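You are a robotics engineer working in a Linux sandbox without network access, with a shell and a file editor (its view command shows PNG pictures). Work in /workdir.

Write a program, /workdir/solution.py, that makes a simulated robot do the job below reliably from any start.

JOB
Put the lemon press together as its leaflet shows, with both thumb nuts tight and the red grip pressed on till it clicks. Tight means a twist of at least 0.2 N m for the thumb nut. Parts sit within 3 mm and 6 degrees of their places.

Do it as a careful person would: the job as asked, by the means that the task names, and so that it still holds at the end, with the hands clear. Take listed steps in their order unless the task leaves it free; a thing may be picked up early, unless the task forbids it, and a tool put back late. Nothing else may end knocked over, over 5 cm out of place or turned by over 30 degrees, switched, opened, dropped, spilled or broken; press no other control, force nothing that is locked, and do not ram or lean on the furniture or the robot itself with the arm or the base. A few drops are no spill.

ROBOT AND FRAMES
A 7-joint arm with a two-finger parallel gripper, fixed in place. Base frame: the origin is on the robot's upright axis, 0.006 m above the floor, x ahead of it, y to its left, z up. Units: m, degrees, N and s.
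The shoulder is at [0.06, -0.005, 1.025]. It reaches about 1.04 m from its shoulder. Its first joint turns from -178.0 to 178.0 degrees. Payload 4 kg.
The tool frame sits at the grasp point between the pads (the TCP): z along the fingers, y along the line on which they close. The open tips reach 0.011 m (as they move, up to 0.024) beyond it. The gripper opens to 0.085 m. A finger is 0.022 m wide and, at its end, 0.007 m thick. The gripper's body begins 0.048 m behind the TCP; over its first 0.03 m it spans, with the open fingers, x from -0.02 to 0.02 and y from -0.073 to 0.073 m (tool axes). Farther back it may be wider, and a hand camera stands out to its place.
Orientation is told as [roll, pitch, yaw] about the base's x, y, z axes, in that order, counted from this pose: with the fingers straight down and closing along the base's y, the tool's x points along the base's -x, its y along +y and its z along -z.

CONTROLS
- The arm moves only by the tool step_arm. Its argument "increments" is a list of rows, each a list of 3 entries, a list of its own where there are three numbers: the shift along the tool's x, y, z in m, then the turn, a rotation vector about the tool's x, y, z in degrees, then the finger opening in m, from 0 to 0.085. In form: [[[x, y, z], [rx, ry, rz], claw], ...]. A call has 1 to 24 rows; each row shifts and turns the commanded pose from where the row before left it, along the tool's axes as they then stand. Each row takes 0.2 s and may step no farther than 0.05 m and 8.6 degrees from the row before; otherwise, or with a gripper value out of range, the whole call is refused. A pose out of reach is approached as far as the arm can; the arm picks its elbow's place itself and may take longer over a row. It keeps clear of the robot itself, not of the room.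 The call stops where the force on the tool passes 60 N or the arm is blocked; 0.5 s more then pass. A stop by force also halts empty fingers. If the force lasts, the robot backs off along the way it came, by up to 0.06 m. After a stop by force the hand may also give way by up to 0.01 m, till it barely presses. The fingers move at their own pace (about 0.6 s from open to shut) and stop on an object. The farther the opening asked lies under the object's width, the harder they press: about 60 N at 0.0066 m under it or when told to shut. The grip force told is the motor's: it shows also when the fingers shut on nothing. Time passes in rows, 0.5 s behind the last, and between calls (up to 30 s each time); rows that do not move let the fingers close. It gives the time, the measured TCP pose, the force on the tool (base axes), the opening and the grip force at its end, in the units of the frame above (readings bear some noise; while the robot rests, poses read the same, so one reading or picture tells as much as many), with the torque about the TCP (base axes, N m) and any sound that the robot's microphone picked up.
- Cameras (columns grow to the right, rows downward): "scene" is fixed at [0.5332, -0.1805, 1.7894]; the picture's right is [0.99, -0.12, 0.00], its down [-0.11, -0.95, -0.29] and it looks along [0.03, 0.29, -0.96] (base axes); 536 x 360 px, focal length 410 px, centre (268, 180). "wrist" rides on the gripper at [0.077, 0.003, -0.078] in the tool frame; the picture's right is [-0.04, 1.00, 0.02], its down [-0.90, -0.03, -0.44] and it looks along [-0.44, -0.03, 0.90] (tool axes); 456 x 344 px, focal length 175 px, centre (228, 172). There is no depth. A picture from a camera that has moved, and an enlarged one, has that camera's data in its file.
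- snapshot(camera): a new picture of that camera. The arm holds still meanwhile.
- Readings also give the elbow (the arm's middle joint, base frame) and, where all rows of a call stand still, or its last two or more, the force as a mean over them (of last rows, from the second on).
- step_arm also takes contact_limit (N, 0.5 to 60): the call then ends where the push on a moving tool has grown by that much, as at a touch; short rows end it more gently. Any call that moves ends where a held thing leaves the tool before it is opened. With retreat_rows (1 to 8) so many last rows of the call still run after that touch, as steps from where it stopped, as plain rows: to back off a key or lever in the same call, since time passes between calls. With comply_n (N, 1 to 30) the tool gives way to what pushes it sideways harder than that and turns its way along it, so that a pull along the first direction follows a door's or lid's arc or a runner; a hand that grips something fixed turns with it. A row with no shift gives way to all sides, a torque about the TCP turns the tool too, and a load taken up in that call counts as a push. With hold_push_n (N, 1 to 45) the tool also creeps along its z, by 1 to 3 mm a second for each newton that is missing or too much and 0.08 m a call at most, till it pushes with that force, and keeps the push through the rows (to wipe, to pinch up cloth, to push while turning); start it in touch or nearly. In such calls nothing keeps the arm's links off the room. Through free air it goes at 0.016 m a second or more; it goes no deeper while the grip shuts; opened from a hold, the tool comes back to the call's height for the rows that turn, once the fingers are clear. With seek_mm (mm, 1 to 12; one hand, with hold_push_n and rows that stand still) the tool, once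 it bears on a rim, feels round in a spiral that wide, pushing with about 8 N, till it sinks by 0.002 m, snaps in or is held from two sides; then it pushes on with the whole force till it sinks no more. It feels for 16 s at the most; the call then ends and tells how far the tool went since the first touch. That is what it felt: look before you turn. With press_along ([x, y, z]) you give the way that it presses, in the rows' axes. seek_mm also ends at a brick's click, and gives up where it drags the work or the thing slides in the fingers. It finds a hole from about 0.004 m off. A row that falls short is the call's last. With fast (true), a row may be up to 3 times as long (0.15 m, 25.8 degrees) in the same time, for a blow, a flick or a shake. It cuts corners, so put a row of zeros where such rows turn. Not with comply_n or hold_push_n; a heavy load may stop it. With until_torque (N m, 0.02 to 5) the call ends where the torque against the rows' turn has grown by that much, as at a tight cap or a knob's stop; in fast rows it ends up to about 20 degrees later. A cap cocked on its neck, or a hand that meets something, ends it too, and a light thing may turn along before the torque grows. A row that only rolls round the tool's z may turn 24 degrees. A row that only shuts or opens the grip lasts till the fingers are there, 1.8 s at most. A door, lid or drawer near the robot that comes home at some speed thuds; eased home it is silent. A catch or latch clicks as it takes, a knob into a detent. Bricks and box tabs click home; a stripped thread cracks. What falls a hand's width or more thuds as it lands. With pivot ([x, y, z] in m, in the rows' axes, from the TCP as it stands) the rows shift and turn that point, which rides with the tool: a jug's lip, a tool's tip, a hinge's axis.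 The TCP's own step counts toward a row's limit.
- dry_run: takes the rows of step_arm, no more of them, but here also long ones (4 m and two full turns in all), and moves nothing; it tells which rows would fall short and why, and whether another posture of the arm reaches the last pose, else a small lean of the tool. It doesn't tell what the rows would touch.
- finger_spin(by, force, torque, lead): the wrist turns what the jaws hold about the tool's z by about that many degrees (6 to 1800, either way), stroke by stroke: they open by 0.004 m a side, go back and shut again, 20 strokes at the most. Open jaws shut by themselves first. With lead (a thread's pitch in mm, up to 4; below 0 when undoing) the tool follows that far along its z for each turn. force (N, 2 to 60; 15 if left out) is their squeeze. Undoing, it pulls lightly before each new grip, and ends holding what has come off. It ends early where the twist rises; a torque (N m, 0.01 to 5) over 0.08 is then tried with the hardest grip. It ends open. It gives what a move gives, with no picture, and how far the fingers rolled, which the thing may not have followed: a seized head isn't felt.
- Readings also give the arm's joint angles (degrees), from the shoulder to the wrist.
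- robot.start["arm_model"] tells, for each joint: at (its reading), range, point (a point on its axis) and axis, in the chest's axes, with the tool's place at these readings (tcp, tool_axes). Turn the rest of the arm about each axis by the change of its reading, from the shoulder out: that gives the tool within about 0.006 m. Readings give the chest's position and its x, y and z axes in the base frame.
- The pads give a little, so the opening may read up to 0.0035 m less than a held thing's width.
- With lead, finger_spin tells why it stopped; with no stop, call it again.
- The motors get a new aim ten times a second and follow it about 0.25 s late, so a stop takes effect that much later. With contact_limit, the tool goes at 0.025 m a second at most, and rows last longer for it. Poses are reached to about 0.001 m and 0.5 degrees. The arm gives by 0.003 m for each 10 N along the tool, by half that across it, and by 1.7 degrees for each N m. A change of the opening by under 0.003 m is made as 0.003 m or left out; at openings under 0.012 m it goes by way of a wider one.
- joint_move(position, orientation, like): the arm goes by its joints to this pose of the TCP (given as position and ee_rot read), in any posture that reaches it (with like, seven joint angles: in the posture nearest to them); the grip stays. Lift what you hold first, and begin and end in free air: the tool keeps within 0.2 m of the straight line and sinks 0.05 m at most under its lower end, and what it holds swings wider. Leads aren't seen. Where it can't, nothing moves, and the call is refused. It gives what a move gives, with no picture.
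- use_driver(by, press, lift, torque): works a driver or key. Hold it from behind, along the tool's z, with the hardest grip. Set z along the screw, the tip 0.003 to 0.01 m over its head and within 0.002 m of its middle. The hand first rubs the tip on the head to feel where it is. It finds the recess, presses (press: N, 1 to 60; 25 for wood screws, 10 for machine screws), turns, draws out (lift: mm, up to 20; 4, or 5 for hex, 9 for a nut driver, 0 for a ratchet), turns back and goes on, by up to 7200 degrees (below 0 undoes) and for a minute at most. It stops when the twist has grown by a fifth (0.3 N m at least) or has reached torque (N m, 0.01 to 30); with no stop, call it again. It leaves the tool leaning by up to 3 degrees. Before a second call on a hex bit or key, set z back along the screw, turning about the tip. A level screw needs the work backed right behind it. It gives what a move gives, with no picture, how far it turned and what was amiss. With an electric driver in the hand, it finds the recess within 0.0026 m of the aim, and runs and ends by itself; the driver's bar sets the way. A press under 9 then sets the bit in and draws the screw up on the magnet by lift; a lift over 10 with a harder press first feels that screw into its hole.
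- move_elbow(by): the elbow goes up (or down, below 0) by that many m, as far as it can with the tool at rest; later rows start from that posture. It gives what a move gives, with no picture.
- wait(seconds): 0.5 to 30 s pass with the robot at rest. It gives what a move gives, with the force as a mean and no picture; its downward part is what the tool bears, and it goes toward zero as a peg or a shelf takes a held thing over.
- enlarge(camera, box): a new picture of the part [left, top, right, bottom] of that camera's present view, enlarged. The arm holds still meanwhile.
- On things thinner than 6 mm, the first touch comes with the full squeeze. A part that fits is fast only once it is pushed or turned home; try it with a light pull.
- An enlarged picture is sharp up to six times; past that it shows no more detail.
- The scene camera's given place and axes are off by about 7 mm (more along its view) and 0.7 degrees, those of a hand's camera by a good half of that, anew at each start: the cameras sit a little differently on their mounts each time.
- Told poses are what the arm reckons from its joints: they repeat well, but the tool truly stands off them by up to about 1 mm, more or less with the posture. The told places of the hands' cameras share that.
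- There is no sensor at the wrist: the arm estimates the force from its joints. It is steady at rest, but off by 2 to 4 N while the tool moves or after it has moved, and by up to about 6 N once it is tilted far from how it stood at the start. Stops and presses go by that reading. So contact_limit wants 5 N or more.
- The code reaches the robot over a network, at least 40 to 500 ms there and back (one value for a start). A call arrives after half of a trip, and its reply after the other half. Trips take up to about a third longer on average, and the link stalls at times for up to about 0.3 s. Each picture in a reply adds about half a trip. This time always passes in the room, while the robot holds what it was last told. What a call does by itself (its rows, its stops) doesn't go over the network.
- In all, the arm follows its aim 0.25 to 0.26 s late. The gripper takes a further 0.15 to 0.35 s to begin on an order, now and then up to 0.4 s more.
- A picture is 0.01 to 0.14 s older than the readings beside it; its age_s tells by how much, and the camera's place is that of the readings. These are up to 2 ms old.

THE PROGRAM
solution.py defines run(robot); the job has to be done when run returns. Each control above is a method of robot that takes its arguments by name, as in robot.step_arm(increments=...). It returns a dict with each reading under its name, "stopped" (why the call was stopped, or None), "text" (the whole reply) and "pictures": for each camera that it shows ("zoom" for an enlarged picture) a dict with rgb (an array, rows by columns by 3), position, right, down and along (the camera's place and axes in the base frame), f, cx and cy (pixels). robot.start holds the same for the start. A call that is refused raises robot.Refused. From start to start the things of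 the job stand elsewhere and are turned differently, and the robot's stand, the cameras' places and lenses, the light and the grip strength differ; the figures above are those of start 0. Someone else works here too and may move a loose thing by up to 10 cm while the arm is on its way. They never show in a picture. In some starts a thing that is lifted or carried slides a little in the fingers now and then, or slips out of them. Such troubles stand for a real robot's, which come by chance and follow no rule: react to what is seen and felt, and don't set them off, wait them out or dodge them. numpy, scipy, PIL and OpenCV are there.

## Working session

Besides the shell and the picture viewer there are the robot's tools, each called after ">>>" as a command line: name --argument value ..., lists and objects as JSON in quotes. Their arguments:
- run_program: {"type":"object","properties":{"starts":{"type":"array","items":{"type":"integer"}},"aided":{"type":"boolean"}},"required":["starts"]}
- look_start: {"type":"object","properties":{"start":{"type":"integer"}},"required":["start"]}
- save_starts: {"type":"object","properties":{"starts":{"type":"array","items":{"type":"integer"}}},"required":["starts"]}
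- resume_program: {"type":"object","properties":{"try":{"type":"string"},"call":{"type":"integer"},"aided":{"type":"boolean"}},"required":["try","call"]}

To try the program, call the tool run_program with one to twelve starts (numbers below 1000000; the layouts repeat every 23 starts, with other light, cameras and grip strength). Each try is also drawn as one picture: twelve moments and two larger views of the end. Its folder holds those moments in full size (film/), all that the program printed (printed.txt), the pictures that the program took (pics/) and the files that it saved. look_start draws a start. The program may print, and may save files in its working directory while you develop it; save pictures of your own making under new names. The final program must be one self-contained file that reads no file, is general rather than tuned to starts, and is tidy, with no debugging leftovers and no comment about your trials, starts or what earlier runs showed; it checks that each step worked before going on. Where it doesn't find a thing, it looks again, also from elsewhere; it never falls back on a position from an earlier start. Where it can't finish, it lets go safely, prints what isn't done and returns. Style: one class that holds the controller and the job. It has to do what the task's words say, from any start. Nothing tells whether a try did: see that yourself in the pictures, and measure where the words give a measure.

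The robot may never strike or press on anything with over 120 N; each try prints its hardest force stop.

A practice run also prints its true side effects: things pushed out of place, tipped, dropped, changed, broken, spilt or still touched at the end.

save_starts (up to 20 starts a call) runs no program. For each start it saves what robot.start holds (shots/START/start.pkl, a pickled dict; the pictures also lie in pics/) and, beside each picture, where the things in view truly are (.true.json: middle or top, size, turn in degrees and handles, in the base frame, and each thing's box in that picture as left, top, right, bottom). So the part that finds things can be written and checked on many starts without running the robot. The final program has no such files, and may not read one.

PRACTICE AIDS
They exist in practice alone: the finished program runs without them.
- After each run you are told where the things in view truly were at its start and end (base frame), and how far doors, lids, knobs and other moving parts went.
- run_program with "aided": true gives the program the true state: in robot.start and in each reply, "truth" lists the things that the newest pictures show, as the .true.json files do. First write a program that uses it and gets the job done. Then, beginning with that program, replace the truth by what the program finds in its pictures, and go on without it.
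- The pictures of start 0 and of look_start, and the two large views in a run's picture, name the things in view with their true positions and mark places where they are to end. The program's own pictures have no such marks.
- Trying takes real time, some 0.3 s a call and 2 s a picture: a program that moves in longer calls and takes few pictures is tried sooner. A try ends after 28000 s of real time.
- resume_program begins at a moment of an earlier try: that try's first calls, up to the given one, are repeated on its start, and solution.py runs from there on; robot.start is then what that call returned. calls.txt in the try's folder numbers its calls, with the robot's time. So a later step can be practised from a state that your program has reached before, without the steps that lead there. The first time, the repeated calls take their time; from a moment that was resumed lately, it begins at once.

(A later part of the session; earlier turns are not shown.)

```bash
cd /workdir && cat src/50_arm.py src/55_find.py
```

```text
# --------------------------------------------------------------------- job

class LemonPressJob:
    """Controller of the arm and its camera, and the assembly done with them.

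    A RuntimeError is a setback, after which the step is tried again from how
    things then stand. A TimeoutError ends the job.
    """

    def __init__(self, robot):
        self.robot = robot
        self.sounds = ""
        self.knocks = 0
        self.twists = []        # the wrist's readings while a nut is turned
        self.claw = OPEN        # the opening that the fingers are told to hold
        self.read(robot.start)
        self.aim = self.tool    # the pose that the arm is told to hold
        self.lens = dict(robot.start["pictures"]["wrist"], tool=self.tool,
                         opening=OPEN, load=[])
        self.set_mount(np.zeros(6))
        self.table = WORK_HEIGHTS[0]
        self.base = self.leaflet = self.spots = None
        self.loose, self.seated = [], []
        self.held = None        # its pose is told in the tool frame
        self.strayed = None     # a part that isn't where it last was
        self.misses = []        # all parts that weren't where they were thought
        self.balked = []        # poses of the tool that failed in this step

    # ------------------------------------------------------------- the arm

    def read(self, reply):
        axes = Rotation.from_euler("xyz", reply["ee_rot"], degrees=True)
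        self.tool = frame(reply["position"], axes.as_matrix() @ DOWN)
        self.opening = reply["opening"]
        self.wrist = reply["joint angles"][6]
        self.stopped = reply.get("stopped") or ""
        self.gripping = "left the tool" not in self.stopped and (
            reply["grasp_force"] > 4 or self.opening > self.claw + 2.5 * MM)
        self.sounds += reply.get("heard") or ""
        self.reply = reply

    def row_to(self, pose):
        """The row from the aim to a pose, as finely as the arm takes it."""
        row = inv(self.aim) @ pose
        shift, angles = row[:3, 3].round(4), np.degrees(rotvec(row[:3, :3])).round(2)
        self.aim = self.aim @ frame(shift, spin(np.radians(angles)))
        return [shift.tolist(), angles.tolist(), self.claw]

    def follow(self, poses, **how):
        """Runs one row for each pose; tells whether the arm got there."""
        for first in range(0, len(poses), 24):
            rows = [self.row_to(pose) for pose in poses[first:first + 24]]
            self.read(self.robot.step_arm(increments=rows, **how))
            short = (self.stopped or angle_between(self.aim, self.tool) > 4
                     or np.linalg.norm((self.aim - self.tool)[:3, 3]) > 0.01)
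            if short:
                self.aim = (at_height(self.aim, self.tool[2, 3])
                            if "contact_limit" in how else self.tool)
            if self.held and not self.gripping:
                self.strayed, self.held = self.in_hand()[0], None
                raise RuntimeError("it slipped out of the fingers")
            if "passed its limit" in self.stopped:
                self.knocks += 1
                if self.knocks > 1:
                    raise TimeoutError("the hand keeps meeting something unseen")
            if short:
                return False
        return True

    def move(self, goal, pace=0.045, **how):
        return self.follow(between(self.aim, goal, pace), **how)

    def trim(self):
        """In free air: takes what the tool stands off its aim into account."""
        error = inv(self.aim) @ self.tool
        gain = 0.5 if np.linalg.norm(error[:3, 3]) < 1.3 * MM else 0.85
        self.aim = self.aim @ frame(gain * error[:3, 3],
                                    spin(gain * rotvec(error[:3, :3])))

    def settle(self, goal, tolerance):
        """Brings the measured pose of the TCP, or of a held part, to the goal."""
        point = self.held.pose if self.held else frame()
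        for _ in range(4):
            self.move(goal, 0.01)
            error = apart(self.tool @ point, goal @ point)
            if error < tolerance:
                break
            require(error < 4 * MM, "the hand is held back")
            self.trim()

    def descend(self, by, pace, limit):
        """Goes straight down, unless it meets something; tells how far short."""
        goal = self.tool[2, 3] - by
        while by > 0.5 * MM:
            self.move(shifted(self.aim, -UP * by), pace, contact_limit=limit)
            short = self.tool[2, 3] - goal
            if short < 1.5 * MM:
                return short
            if self.tool[2, 3] - self.aim[2, 3] > 1.5 * MM:
                self.move(at_height(self.aim, self.tool[2, 3] - 0.5 * MM))
            if by - short < 2 * MM:
                return short
            by = short
        return 0

    def set_claw(self, opening):
        self.claw = float(np.clip(opening, 0, OPEN))
        self.follow([self.aim])

    def roll(self, by, pace=22, lead=0.0, **how):
        """Rolls the tool about its own axis, going along it by lead each turn."""
        angles = np.linspace(0, by, int(abs(by) / pace) + 2)[1:]
        self.follow([self.aim @ frame(UP * lead * angle / 360, turn("z", angle))
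                     for angle in angles], **how)

    def unwind(self):
        """Rises over all things and brings the joints well within their ranges."""
        self.rise(WORK_HEIGHTS[1] + 0.12)
        if self.tool[2, 3] > WORK_HEIGHTS[1] + 0.1:
            azimuth = bearing(wrist_of(self.tool))
            place = polar_pose(azimuth, 0.48, self.tool[2, 3], 0, 0)[:3, 3]
            with contextlib.suppress(self.robot.Refused):
                self.read(self.robot.joint_move(
                    position=place.tolist(), orientation=[0, 0, wrap(azimuth + 180)],
                    like=[azimuth, 25, 0, 55, 0, 100, 0]))
                self.aim = self.tool
        self.roll(self.wrist)

    # ---------------------------------------------------------- the camera

    def set_mount(self, mount):
        self.mount = mount
        self.sample_view = make_view(self.lens, mount)

    def view_from(self, tool):
        """The camera's data as they would be with the tool at this pose."""
        return altered(carried(self.sample_view, tool), opening=self.opening,
                       load=self.in_hand(tool))

    def picture(self, points=None, zoom=6.0):
        """A picture from the hand, enlarged round the points that are given."""
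        if points is None:
            picture = self.robot.snapshot(camera="wrist")["pictures"]["wrist"]
        else:
            pixels = project(self.view_from(self.tool), np.atleast_2d(points))[0]
            middle = np.array([self.lens["cx"], self.lens["cy"]])
            low, high = np.clip([pixels.min(0), pixels.max(0)], 0, 2 * middle)
            share = ((0.6 * (high - low) + 5) / middle).max()
            half = middle * np.clip(share, 1 / zoom, 0.95)
            spot = np.clip((low + high) / 2, half, 2 * middle - half)
            box = np.r_[spot - half, spot + half].tolist()
            reply = self.robot.enlarge(camera="wrist", box=box)
            picture = reply["pictures"]["zoom"]
        self.tool = (camera_pose(picture) @ inv(camera_pose(self.lens))
                     @ self.lens["tool"])
        return dict(picture, tool=self.tool, opening=self.opening,
                    load=self.in_hand())

    def view(self, points=None, zoom=6.0):
        return make_view(self.picture(points, zoom), self.mount)

    # ------------------------------------------------------ keeping clear

    def press(self):
        return [self.base] + self.seated

    def in_hand(self, tool=None):
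        """The held part, if any, as it stands in the base frame."""
        tool = self.tool if tool is None else tool
        return [altered(part, pose=tool @ part.pose)
                for part in [self.held] if part]

    def neighbours(self, part):
        return [thing for thing in self.press() + self.loose
                if thing is not part and apart(thing.pose, part.pose) < 0.2]

    def obstacles(self, but=None):
        things = self.press() + self.loose + [self.leaflet, self.strayed]
        return np.vstack([np.zeros((0, 3))] + [skin_of(thing) for thing in things
                                               if thing and thing is not but])

    def clear_height(self, pose, points, margin):
        """The least height of the TCP at which hand and load pass over all."""
        boxes = [BODY_BOXES, finger_boxes(self.opening), finger_boxes(self.claw)]
        if self.held:
            skin = skin_of(self.held)
            boxes.append([[skin.min(0), skin.max(0)]])
        boxes = np.vstack(boxes)
        return pose[2, 3] + max(headroom(pose, boxes, points, margin),
                                self.table + PEG + margin - lowest(pose, boxes))

    def clear(self, pose, margin=0.014):
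        """The nearest pose above this one that is in reach and in free air."""
        points = self.obstacles()
        for _ in range(3):
            height = self.clear_height(pose, points, margin)
            pose = within_reach(at_height(pose, height))
        return pose

    def way_to(self, goal):
        """Poses that lead up, over whatever is in the way, and down to the goal."""
        points = self.obstacles()
        way = [self.aim] + between(self.aim, goal, 0.02)
        margin = 0.025 if len(way) > 8 else 0.01
        for _ in range(2):
            need = [self.clear_height(pose, points, margin) for pose in way]
            need = np.max([need, np.r_[need[1:], 0], np.r_[0, need[:-1]]], 0)
            need = np.minimum(np.maximum.accumulate(need),
                              np.maximum.accumulate(need[::-1])[::-1])
            way = [within_reach(at_height(*pair)) for pair in zip(way, need)]
        poses = [self.aim]
        for pose in way + [goal]:
            poses += between(poses[-1], pose, 0.02)
        return thinned(poses) + [goal] * STILL_ROWS

    def travel(self, goal):
        there = self.follow(self.way_to(goal))
        if not (there or self.stopped):     # a joint has come to its end
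            self.unwind()
            there = self.follow(self.way_to(goal))
        if not there:
            self.balked.append(goal)
            raise RuntimeError("the arm was stopped on its way")
        self.raise_elbow()
        self.trim()

    def raise_elbow(self):
        """Undoes the elbow's sinking to one side in the course of long moves."""
        top = SHOULDER + wrist_of(self.aim) - FOREARM * forearm_of(self.aim)
        sunk = top[2] - self.reply["elbow"][2]
        if sunk > 0.07:
            with contextlib.suppress(self.robot.Refused):
                self.robot.move_elbow(by=round(sunk - 0.01, 3))
                self.follow([self.aim])

    def rise(self, height=0.0):
        """Goes straight up to a height, and at least to above the press."""
        height = max(self.aim[2, 3], self.table + 0.28, height)
        self.follow([within_reach(pose) for pose in
                     between(self.aim, at_height(self.aim, height), 0.02)])
        self.trim()

    def unease(self, pose, openings, points):
        """The cost of working at a pose; infinite where the hand has no room."""
        if lowest(pose, BODY_BOXES) < self.table + PEG:
            return np.inf
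        fingers = np.vstack([finger_boxes(opening) for opening in openings])
        slim = fingers[:, 1, 0] < 0.015
        shafts = fingers[slim] - [[0, 0, 0], [0, 0, 7 * MM]]
        room = clearances(pose, np.vstack(
            [fingers[slim], shafts, fingers[~slim], BODY_BOXES]), points) / MM
        tips, shaft, body = map(min, np.split(room, [slim.sum(), 2 * slim.sum()]))
        wrist = wrist_of(pose)
        forearm = frame(SHOULDER + wrist, spin(swing(UP, -forearm_of(pose))))
        if tips < 0.3 or body < 4 or clearances(forearm, FOREARM_BOX, points) < 0:
            return np.inf
        slant, heading = posture(pose)
        alike = sum((pose[:3, 1] @ other[:3, 1]) ** 6 for other in self.balked
                    if apart(pose, other) < 0.06)
        return (12 * np.exp(-shaft / 2.5) + 20 * np.exp(-body / 6) + 10 * alike
                + 3 * np.exp(-tips) + 4 * slant @ slant
                + 0.1 * max(abs(heading - bearing(wrist)) - 110, 0)
                + 60 * max(np.linalg.norm(wrist) - 0.68, 0))

    # ----------------------------------------------------------- searching

    def spot_base(self):
        """The base's bearing, roughly, from wide views of the robot's front."""
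        views = []
        for i, azimuth in enumerate(range(30, -31, -15)):
            radius, pitch = (0.58, 36) if i % 2 else (0.5, 18)
            self.travel(polar_pose(azimuth, radius, WORK_HEIGHTS[1] + 0.07, 0, pitch))
            views.append(self.view())
        space = edge_space(views, SHOULDER + [0.45, 0, 0], 0.7, 4 * MM)
        guesses = proposals(space, "base", USUAL_SCALE, TABLE_HEIGHTS[::2], [0])
        best = max(itertools.islice(guesses, 8),
                   key=lambda guess: guess.score - 0.3 * off_colour(guess, views))
        return bearing(best.pose[:3, 3] - SHOULDER)

    def sweep(self, azimuth):
        """Wide and enlarged pictures of the table to both sides of a bearing."""
        wide, tiles = [], []
        for heading, stops in ((-90, range(-38, 63, 20)), (90, range(52, -49, -20))):
            for i, stop in enumerate(stops):
                self.travel(self.clear(polar_pose(
                    azimuth + stop, 0.55, WORK_HEIGHTS[1] + 0.03, heading,
                    6 if i % 2 else 18)))
                wide.append(self.picture())
                under = bearing(self.view_from(self.tool).eye - SHOULDER)
                for radius in (0.41, 0.75):
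                    spot = polar_pose(under, radius, TABLE_HEIGHTS.mean(), 0, 0)
                    tiles.append(self.picture(spot[:3, 3], 2))
        return wide, tiles

    def pad_pictures(self):
        return [self.picture(apply(self.tool, [0, side * 0.046, -0.01]), 2.6)
                for side in (-1, 1)]

    def survey(self):
        """Calibrates the camera and finds the base, the leaflet and the parts."""
        self.unwind()
        pictures, tiles, pads = [], [], self.pad_pictures()
        for azimuth in (self.spot_base(), -25, 25):
            pads += self.pad_pictures()
            wide, more = self.sweep(azimuth)
            pictures, tiles = pictures + wide + more, tiles + more
            mount, features = calibrate(pictures)
            mount = mount_by_pads(pads + self.pad_pictures(), mount)
            views = [make_view(tile, mount) for tile in tiles]
            space = edge_space(views, SHOULDER + [0.45, 0, 0], 0.7, 4 * MM)
            base = find_base(space, USUAL_SCALE, TABLE_HEIGHTS)
            if base.support > SEEN:
                break
        else:
            raise TimeoutError("the base is nowhere to be seen")
        self.set_mount(mount)
        self.base, self.table = base, base.pose[2, 3]
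        self.leaflet = leaflet_among(features, self.table)
        space = self.take_stock(views, base.pose[:3, 3], 0.64)
        self.spots = spots_amid(space, [base] + self.loose, self.table)

    def missing(self, name):
        things = self.press() + self.loose + self.in_hand()
        return KINDS[name].count - sum(thing.name == name for thing in things)

    def take_stock(self, views, centre, half):
        """Adds those of the missing parts that the views show round a centre."""
        space = edge_space(views, centre, half, 2 * MM)
        for attitudes, name in itertools.product(("tilts", "fallen"), KINDS):
            if not self.missing(name):
                continue
            floors = self.table + np.array(
                [0, BOARD, RAIL] if KINDS[name].period == 180 else [0, BOARD])
            found = [part for tilt in getattr(KINDS[name], attitudes)
                     for part in candidates(space, name, self.base.scale, floors,
                                            [tilt], self.press() + self.loose)]
            for part in found:
                part.merit -= 0.15 * sum(miss.name == name and overlap(miss, part)
                                         for miss in self.misses)
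            for part in sorted(found, key=lambda part: -part.merit):
                if (part.merit > 0.2 and self.missing(name)
                        and not any(overlap(part, other) for other in self.loose)):
                    self.loose.append(part)
        return space

    def look_round(self, spot):
        """Views from above of the table round a spot."""
        spot = np.r_[spot[:2], self.table]
        azimuth = bearing(spot - SHOULDER)
        side = np.copysign(1, posture(self.aim)[1] - azimuth)
        views = []
        for out, aside in ((-1, -1), (1, -1), (1, 0), (-1, 0), (-1, 1), (1, 1)):
            offset = turn("z", azimuth) @ [0.06 * out, 0.1 * (aside - side), 0.29]
            self.travel(self.clear(frame(spot + offset,
                                         hand_axes(azimuth + 90 * side, 15))))
            views.append(self.view(spot, 1.5))
        return views

    def search(self, name):
        """Looks for a missing part near where it last was, then everywhere."""
        strayed, self.strayed = self.strayed, None
        if strayed:
            spot = strayed.pose[:3, 3]
            self.take_stock(self.look_round(spot), spot, 0.24)
        if self.missing(name):
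            spot = self.base.pose[:3, 3]
            _, tiles = self.sweep(bearing(spot - SHOULDER) + np.random.uniform(-9, 9))
            self.take_stock([make_view(tile, self.mount) for tile in tiles],
                            spot, 0.7)

    def shift_press(self, part, pose):
        """Moves the press so that one of its parts comes to this pose."""
        change = pose @ inv(part.pose)
        for thing in self.press():
            thing.pose = change @ thing.pose

    def confirm_press(self, base):
        """Where a fit doesn't show the press, finds it anew."""
        if base.support > 0.7 * SEEN:
            return
        spot = self.base.pose[:3, 3]
        space = edge_space(self.look_round(spot), spot, 0.25, 4 * MM)
        base = find_base(space, self.base.scale, [self.table])
        require(base.support > 0.5 * SEEN, "the press is nowhere to be seen")
        yaw = wrap(bearing(base.pose[:, 0]) - bearing(self.base.pose[:, 0]), 180)
        self.shift_press(self.base, frame(np.r_[base.pose[:2, 3], self.table],
                                          turn("z", yaw) @ self.base.pose[:3, :3]))
        raise RuntimeError("the press was not in its place")
```

```bash
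cd /workdir && cat src/15_parts.py src/30_hand.py
```

```text
# ------------------------------------------------------------------- parts
# Lengths are those of the drawing in mm; the real parts share one scale.

ROD_X, ROD_TOP = 68.0, 191.0
USUAL_SCALE = 0.96


def rod(x, foot):
    return turned([(0, foot, 0), (3.75, foot, 0), (3.75, 177.9, 0),
                   (3.93, 178, 1), (3.93, 188, 0), (2.85, ROD_TOP, 1),
                   (0, ROD_TOP, 0)], x)


def base_plate():
    corners = [arc(x * 65.8, y * 26, 28.5, 90 * i, 90 * i + 90)
               for i, (x, y) in enumerate([(1, 1), (-1, 1), (-1, -1), (1, -1)])]
    ring = turned([(26.1, 18, 0.4), (30.7, 18, 0.4), (30.7, 23, 0.6),
                   (27.5, 23, 0.6)], outline=0.6)
    return joined(plate([np.vstack(corners)], 3, 16.3), ring)


def sleeve(radius, height, outline):
    return turned([(5.4, 0, 0.5), (radius, 0, outline), (radius, height, 1),
                   (5.4, height, 0.5), (4.35, height - 1.15, 1),
                   (4.35, 1.15, 1)], outline=outline)


def thumb_nut():
    angles = np.radians(np.arange(0, 360, 5.0))
    lobes = (14.39 + 0.62 * np.cos(6 * angles)) * [np.cos(angles), np.sin(angles)]
    hole = 4.56 * np.c_[np.cos(angles), -np.sin(angles)][::12]
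    collar = turned([(4, 0, 0), (9, 0, 0.5), (9, 5, 0), (4, 5, 0)], outline=0)
    return joined(plate([lobes.T, hole], 5, 16), collar)


def kind(solid, height, colour, **more):
    """A kind of part. Its looks repeat after period degrees, or it is round.
    It stands at one of its tilts, or lies at a fallen one."""
    return SimpleNamespace(**{
        "solid": solid, "height": height * MM, "colour": colour, "count": 1,
        "period": 0, "tilts": (0,), "fallen": (), "rough": 0.2 * MM,
        "least_lean": 2, **more})


# hue and its spread in degrees, least and most saturation, most lightness
COLOURS = {"yellow": (48, 12, 0.4, 1, 9), "orange": (28, 8, 0.65, 1, 9),
           "red": (2, 8, 0.55, 1, 9), "brass": (40, 12, 0.5, 1, 9),
           "black": (0, 180, 0, 0.42, 0.62), "steel": (0, 180, 0, 0.6, 9),
           "white": (0, 180, 0, 0.4, 9)}
KINDS = {       # the largest first, as they are searched for
    "base": kind(joined(base_plate(), rod(-ROD_X, 18), rod(ROD_X, 18)),
                 ROD_TOP, "yellow", period=180),
    "ring bridge": kind(bar(ROD_X, 14, 38, 26, 4.55, 7.8), 8, "yellow",
                        period=180),
    "crossbar": kind(bar(ROD_X, 11.7, 18.75, 10.3, 4.65, 9.7), 10, "black",
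                     period=180),
    "pip strainer": kind(
        turned([(0, 0, 0), (25, 0, 1), (25, 6, 0), (38.15, 6, 1),
                (39.15, 24, 1), (36.7, 24, 0.5), (35.2, 9.9, 0.2),
                (4, 9.9, 0.3), (4, 18.1, 0.3), (1.7, 21, 0.3), (0, 21, 0)]),
        24, "white"),
    "domed plunger": kind(
        turned([(0, 0, 0), (33.6, 0, 0.2), (33.6, 25.8, 1), (19.1, 43.5, 0),
                (5.95, 45.2, 0.5), (5.95, 107.8, 1), (4.8, 109.1, 1),
                (3, 109.1, 0.3), (3, 117.5, 1), (1.4, 120, 1), (0, 120, 0)],
               outline=0.5), 120, "steel", fallen=(108,)),
    "steel beaker": kind(
        turned([(0, 0, 0), (24.9, 0, 0.2), (27.35, 50.3, 1), (26, 50.3, 1),
                (23.4, 1.7, 0.3), (0, 1.7, 0)], outline=0.2), 52, "steel",
        fallen=(87,)),
    "palm grip": kind(
        turned([(0, 0, 0), (10.8, 0, 0), (18.8, 8, 0), (21.1, 13, 0),
                (21.1, 19, 0), (20.3, 23.8, 0), (15.8, 27.9, 0), (8, 29.3, 0),
                (0, 30, 0)]), 30, "red", tilts=(0, 47), rough=0.3 * MM,
        least_lean=12),
    "reamer cone": kind(
        turned([(0, 0, 0), (22.2, 0, 1), (21.9, 8.2, 0), (21, 16.4, 0),
                (18.8, 24.6, 0), (12.7, 31.7, 0), (5.1, 35.8, 0),
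                (0, 37.6, 0)]), 37.6, "orange", fallen=(95,), rough=0.5 * MM,
        least_lean=10),
    "guide bush": kind(
        turned([(6.55, 0, 0.5), (9.5, 0, 0.5), (9.5, 10, 0), (14, 10, 1),
                (14, 20, 1), (7, 20, 0.5), (6.55, 19.4, 1)]), 20, "brass",
        fallen=(90,)),
    "thumb nut": kind(thumb_nut(), 16, "black", count=2, period=60,
                      fallen=(90,)),
    "short sleeve": kind(sleeve(9.35, 60, 1), 60, "black", count=2,
                         fallen=(90,)),
    "long sleeve": kind(sleeve(8, 82, 0.25), 82, "steel", count=2,
                        fallen=(90,)),
}
REVERSIBLE = ("short sleeve", "long sleeve")
FASTENED = ("thumb nut", "palm grip")
ANY_PITCH = range(-70, 71, 10)


def hold(width, height, bite, **more):
    """How a part is held: its width there, and the point of its axis that
    lies by bite behind the finger tips. It may be let go by one of its drops
    above its seat, where a rod, peg or stem already guides it."""
    return SimpleNamespace(**{
        "width": width * MM, "height": height * MM, "bite": bite * MM,
        "pitches": range(-40, 51, 10), "squeeze": 7 * MM, "drops": (0,), **more})


HOLDS = {
    "steel beaker": hold(53.6, 46, 9, squeeze=4.5 * MM),
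    "short sleeve": hold(18.7, 51, 8, pitches=ANY_PITCH, drops=(0, 30, 66)),
    "ring bridge": hold(76, 4, 6, pitches=range(-20, 31, 10)),
    "pip strainer": hold(78.2, 21, 9, squeeze=4.5 * MM),
    "reamer cone": hold(44, 9, 4, drops=(0, 3, 6)),
    "domed plunger": hold(11.9, 88, 14, pitches=ANY_PITCH),
    "long sleeve": hold(16, 70, 11, pitches=ANY_PITCH),
    "crossbar": hold(37.8, 5, 6.5, pitches=range(-20, 31, 10)),
    "guide bush": hold(28, 16, 3.5, drops=(0, 2, 4, 6)),
    "thumb nut": hold(29, 11, 6, pitches=(0,), squeeze=9 * MM),
    "palm grip": hold(42, 16, 8)}


def step(name, side, entry, caught, foot, guides=()):
    """A step of the leaflet, by the heights of the part's foot: at entry it
    meets its guides (the rods, unless parts are named), below caught they hold
    it safely, and at foot it is home."""
    return SimpleNamespace(name=name, x=side * ROD_X * MM, entry=entry * MM,
                           caught=caught * MM, foot=foot * MM, guides=guides)


STEPS = [
    step("short sleeve", -1, ROD_TOP, 170, 18),
    step("short sleeve", 1, ROD_TOP, 170, 18),
    step("steel beaker", 0, 23, 20.5, 18, ["base"]),
    step("ring bridge", 0, ROD_TOP, 170, 78),
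    step("pip strainer", 0, 86, 82.5, 80, ["ring bridge"]),
    step("reamer cone", 0, 101, 97.5, 90, ["pip strainer"]),
    step("domed plunger", 0, 104, 94, 90, ["pip strainer"]),
    step("long sleeve", -1, ROD_TOP, 170, 86),
    step("long sleeve", 1, ROD_TOP, 170, 86),
    step("crossbar", 0, 199, 183, 168),
    step("guide bush", 0, 199, 175.5, 168, ["domed plunger", "crossbar"]),
    step("thumb nut", -1, ROD_TOP, 187.5, 178),
    step("thumb nut", 1, ROD_TOP, 187.5, 178),
    step("palm grip", 0, 210, 205, 199, ["domed plunger"])]
ROD_TIP = rod(0, 172)
FEELING = [turn("z", 137.5 * i) @ [0.65 * MM * np.sqrt(max(i - 1, 0)), 0, 0]
           for i in range(12)]      # a spiral of aims round a seat
THREAD_LEAD = 1.25 * MM
NUT_SEATED = 0.17   # N m of twist that tell that a nut has met the crossbar
NUT_TIGHT = 0.45    # 0.2 N m and room for the error of the wrist's reading
NUT_SLACK = 12 * MM
PORTION, MOST_PORTIONS = 12, 120    # a nut's last degrees are turned in portions


def make_thing(name, pose, scale):
    return SimpleNamespace(name=name, solid=KINDS[name].solid, pose=pose,
                           scale=scale, rough=KINDS[name].rough, aside=False)


def altered(thing, **changes):
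    return SimpleNamespace(**{**vars(thing), **changes})


def to_world(thing, points):
    return apply(thing.pose, np.asarray(points) * thing.scale)


def to_local(thing, points):
    return apply(inv(thing.pose), points) / thing.scale


def skin_of(thing):
    return to_world(thing, thing.solid.skin[:, :3])


def middle_of(thing):
    return to_world(thing, UP * KINDS[thing.name].height / 2)


def width_of(part):
    return HOLDS[part.name].width * part.scale


def resting_tilts(part):
    """How a part may be set down: upright, as it lay, or half way round."""
    tilt = lean(part.pose)
    return (0,) + (90, -90) * (tilt > 130).item() + (tilt, -tilt) * (tilt > 8).item()


def swung(thing, axes, pivot=None):
    """The thing turned further by these axes, about a pivot or its middle."""
    pivot = middle_of(thing) if pivot is None else pivot
    return altered(thing, pose=frame(pivot - axes @ pivot, axes) @ thing.pose)


# -------------------------------------------------------------------- hand

def tip_reach(opening):
    """How far the finger tips stand beyond the TCP."""
    return np.sqrt(0.05715 ** 2 - (opening / 2 - 0.0052) ** 2) - 0.0323


def finger_boxes(opening):
    """Low and high corners of boxes round the fingers, in the tool frame."""
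    gap, tip = opening / 2 / MM, tip_reach(opening) / MM
    boxes = np.array([
        [[-11, gap, tip - 38], [11, gap + 7.5, tip]],
        [[-11, gap + 6, tip - 45], [11, gap + 15, tip - 14]],
        [[-19, gap + 6, tip - 75], [19, gap + 32, tip - 38]]])
    mirrored = np.sort(boxes * [1, -1, 1], axis=1)
    return np.vstack([boxes, mirrored]) * MM


OPEN = 0.085
RELEASE = 5 * MM    # by this much the fingers open beyond a part to let it go
DOWN = np.diag([-1.0, 1.0, -1.0])
SHOULDER = np.array([0.06, -0.005, 1.025])
UPPER_ARM, FOREARM, WRIST_BACK = 0.4208, 0.3144, 0.3095
WRIST_RANGE = (0.245, 0.729)
WRIST_SWING = 125   # degrees of the last joint, either way, that a stroke uses
BODY_BOXES = MM * np.array([
    [[-20, -62, -95], [20, 62, -48]],       # knuckles
    [[-38, -26, -145], [38, 26, -80]],      # round housing, as a cross
    [[-26, -38, -145], [26, 38, -80]],
    [[-62, -19, -130], [-30, 19, -88]],     # plug
    [[30, -8, -110], [75, 8, -82]],         # camera bracket
    [[62, -19, -110], [104, 19, -70]],      # camera
    [[35, -48, -185], [74, 48, -140]],      # the arm's own sensor head
    [[-42, -42, -270], [42, 42, -140]],     # wrist
    [[-60, -60, -360], [60, 60, -260]]])
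FOREARM_BOX = MM * np.array([[[-50, -50, -50], [50, 50, 250]]])


def hand_axes(heading, pitch=0.0):
    """Tool axes with the camera toward heading; pitch swings it over the TCP."""
    return turn("z", heading + 180) @ DOWN @ turn("y", pitch)


def wrist_of(pose):
    """Place of the wrist's centre, from the shoulder."""
    return pose[:3, 3] - WRIST_BACK * pose[:3, 2] - SHOULDER


def posture(pose):
    """A tool pose's slant as a rotation vector, and its camera's heading.

    The heading lies within half a turn of the arm's own, as the last joint does.
    """
    slant = swing(-UP, pose[:3, 2])
    arm = bearing(wrist_of(pose))
    return slant, arm + wrap(bearing(spin(-slant) @ pose[:3, 0]) - arm)


def between(start, goal, pace=0.045):
    """Poses on the way to goal, each at most one row from the last."""
    (slant, heading), (end_slant, end_heading) = posture(start), posture(goal)
    way = goal[:3, 3] - start[:3, 3]
    degrees = (abs(end_heading - heading)
               + np.degrees(np.linalg.norm(end_slant - slant)))
    count = int(max(np.linalg.norm(way) / pace, degrees / 8.4)) + 1
    return [frame(start[:3, 3] + share * way,
                  spin(slant + share * (end_slant - slant))
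                  @ hand_axes(heading + share * (end_heading - heading)))
            for share in np.arange(1, count + 1) / count]


def thinned(poses):
    """The poses after the first, without those that one row can pass over."""
    kept = [poses[0]]
    for pose, after in zip(poses[1:], poses[2:]):
        here, row = inv(kept[-1]) @ pose, inv(kept[-1]) @ after
        if (np.linalg.norm(row[:3, 3]) > 0.042
                or angle_between(kept[-1], after) > 8.5
                or np.linalg.norm(np.cross(here[:3, 3], unit(row[:3, 3]))) > MM):
            kept.append(pose)
    return kept[1:] + poses[-1:]


def forearm_of(pose):
    """The way that the forearm points, with the elbow up."""
    wrist = wrist_of(pose)
    span = np.linalg.norm(wrist)
    cos = (span ** 2 + FOREARM ** 2 - UPPER_ARM ** 2) / (2 * span * FOREARM)
    under = unit(wrist * wrist[2] / span ** 2 - UP)
    return wrist / span * cos + under * np.sqrt(max(1 - cos ** 2, 0))


def in_reach(pose):
    wrist = wrist_of(pose)
    return (WRIST_RANGE[0] < np.linalg.norm(wrist) < WRIST_RANGE[1]
            and pose[2, 2] < -0.15 and forearm_of(pose) @ pose[:3, 2] > -0.38
            and abs(posture(pose)[1] - bearing(wrist)) < 160)


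def within_reach(pose):
    """The pose, shifted level by as much as brings it within the arm's reach."""
    wrist = wrist_of(pose)
    limits = np.sqrt(np.maximum(np.square(WRIST_RANGE) - wrist[2] ** 2, 0.04))
    out = np.linalg.norm(wrist[:2])
    return shifted(pose, unit(wrist * LEVEL) * (np.clip(out, *limits) - out))


def shadow(pose, boxes, points, margin):
    """How far near points lie outside each face of the space above each box.

    Gives that for the upright faces and the lower ones, and the latter's slopes.
    """
    sides = np.cross(pose[:3, :3].T, UP)
    sides = unit(sides[np.linalg.norm(sides, axis=1) > 0.01])
    under = -pose[:3, :3].T * np.copysign(1, pose[2, :3, None])
    normals = np.vstack([sides, -sides, under])
    faces = (boxes[..., None] * (normals @ pose[:3, :3]).T).max(1).sum(1)
    depth = normals @ points.T - normals @ pose[:3, 3:]
    near = (depth[:-3] < faces.max(0)[:-3, None] + margin).all(0)
    outside = np.subtract(depth.compress(near, 1)[:, None], faces.T[..., None],
                          order="C", dtype=np.float32)
    return outside[:-3].max(0), outside[-3:], abs(under[:, 2, None, None]) + 1e-9


def clearances(pose, boxes, points, most=0.03):
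    """The room that each box has from the points on its way down to a pose."""
    points = points[points[:, 2] > lowest(pose, boxes) - most]
    aside, below, _ = shadow(pose, boxes, points, most)
    return np.maximum(aside, below.max(0)).min(1, initial=most)


def headroom(pose, boxes, points, margin):
    """How far the boxes must rise to pass over the points by the margin."""
    points = points[points[:, 2] > lowest(pose, boxes) - margin]
    aside, below, slope = shadow(pose, boxes, points, margin)
    return ((margin - below) / slope).min(0)[aside < margin].max(initial=0)


def lowest(pose, boxes):
    return pose[2, 3] + (boxes * pose[2, :3]).min(1).sum(1).min()


def grasp_of(part, heading, pitch):
    """The tool's pose in the frame of a part that it holds."""
    how = HOLDS[part.name]
    axes = hand_axes(heading, pitch)
    ahead = [8 * MM * np.sin(np.radians(-pitch)) * (how.bite < 7 * MM), 0,
             tip_reach(how.width * part.scale) - how.bite]
    return frame(UP * how.height * part.scale - axes @ ahead, axes)


def polar_pose(azimuth, radius, height, heading, pitch):
    place = SHOULDER * LEVEL + turn("z", azimuth) @ [radius, 0, height]
    return frame(place, hand_axes(azimuth + heading, pitch))
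```

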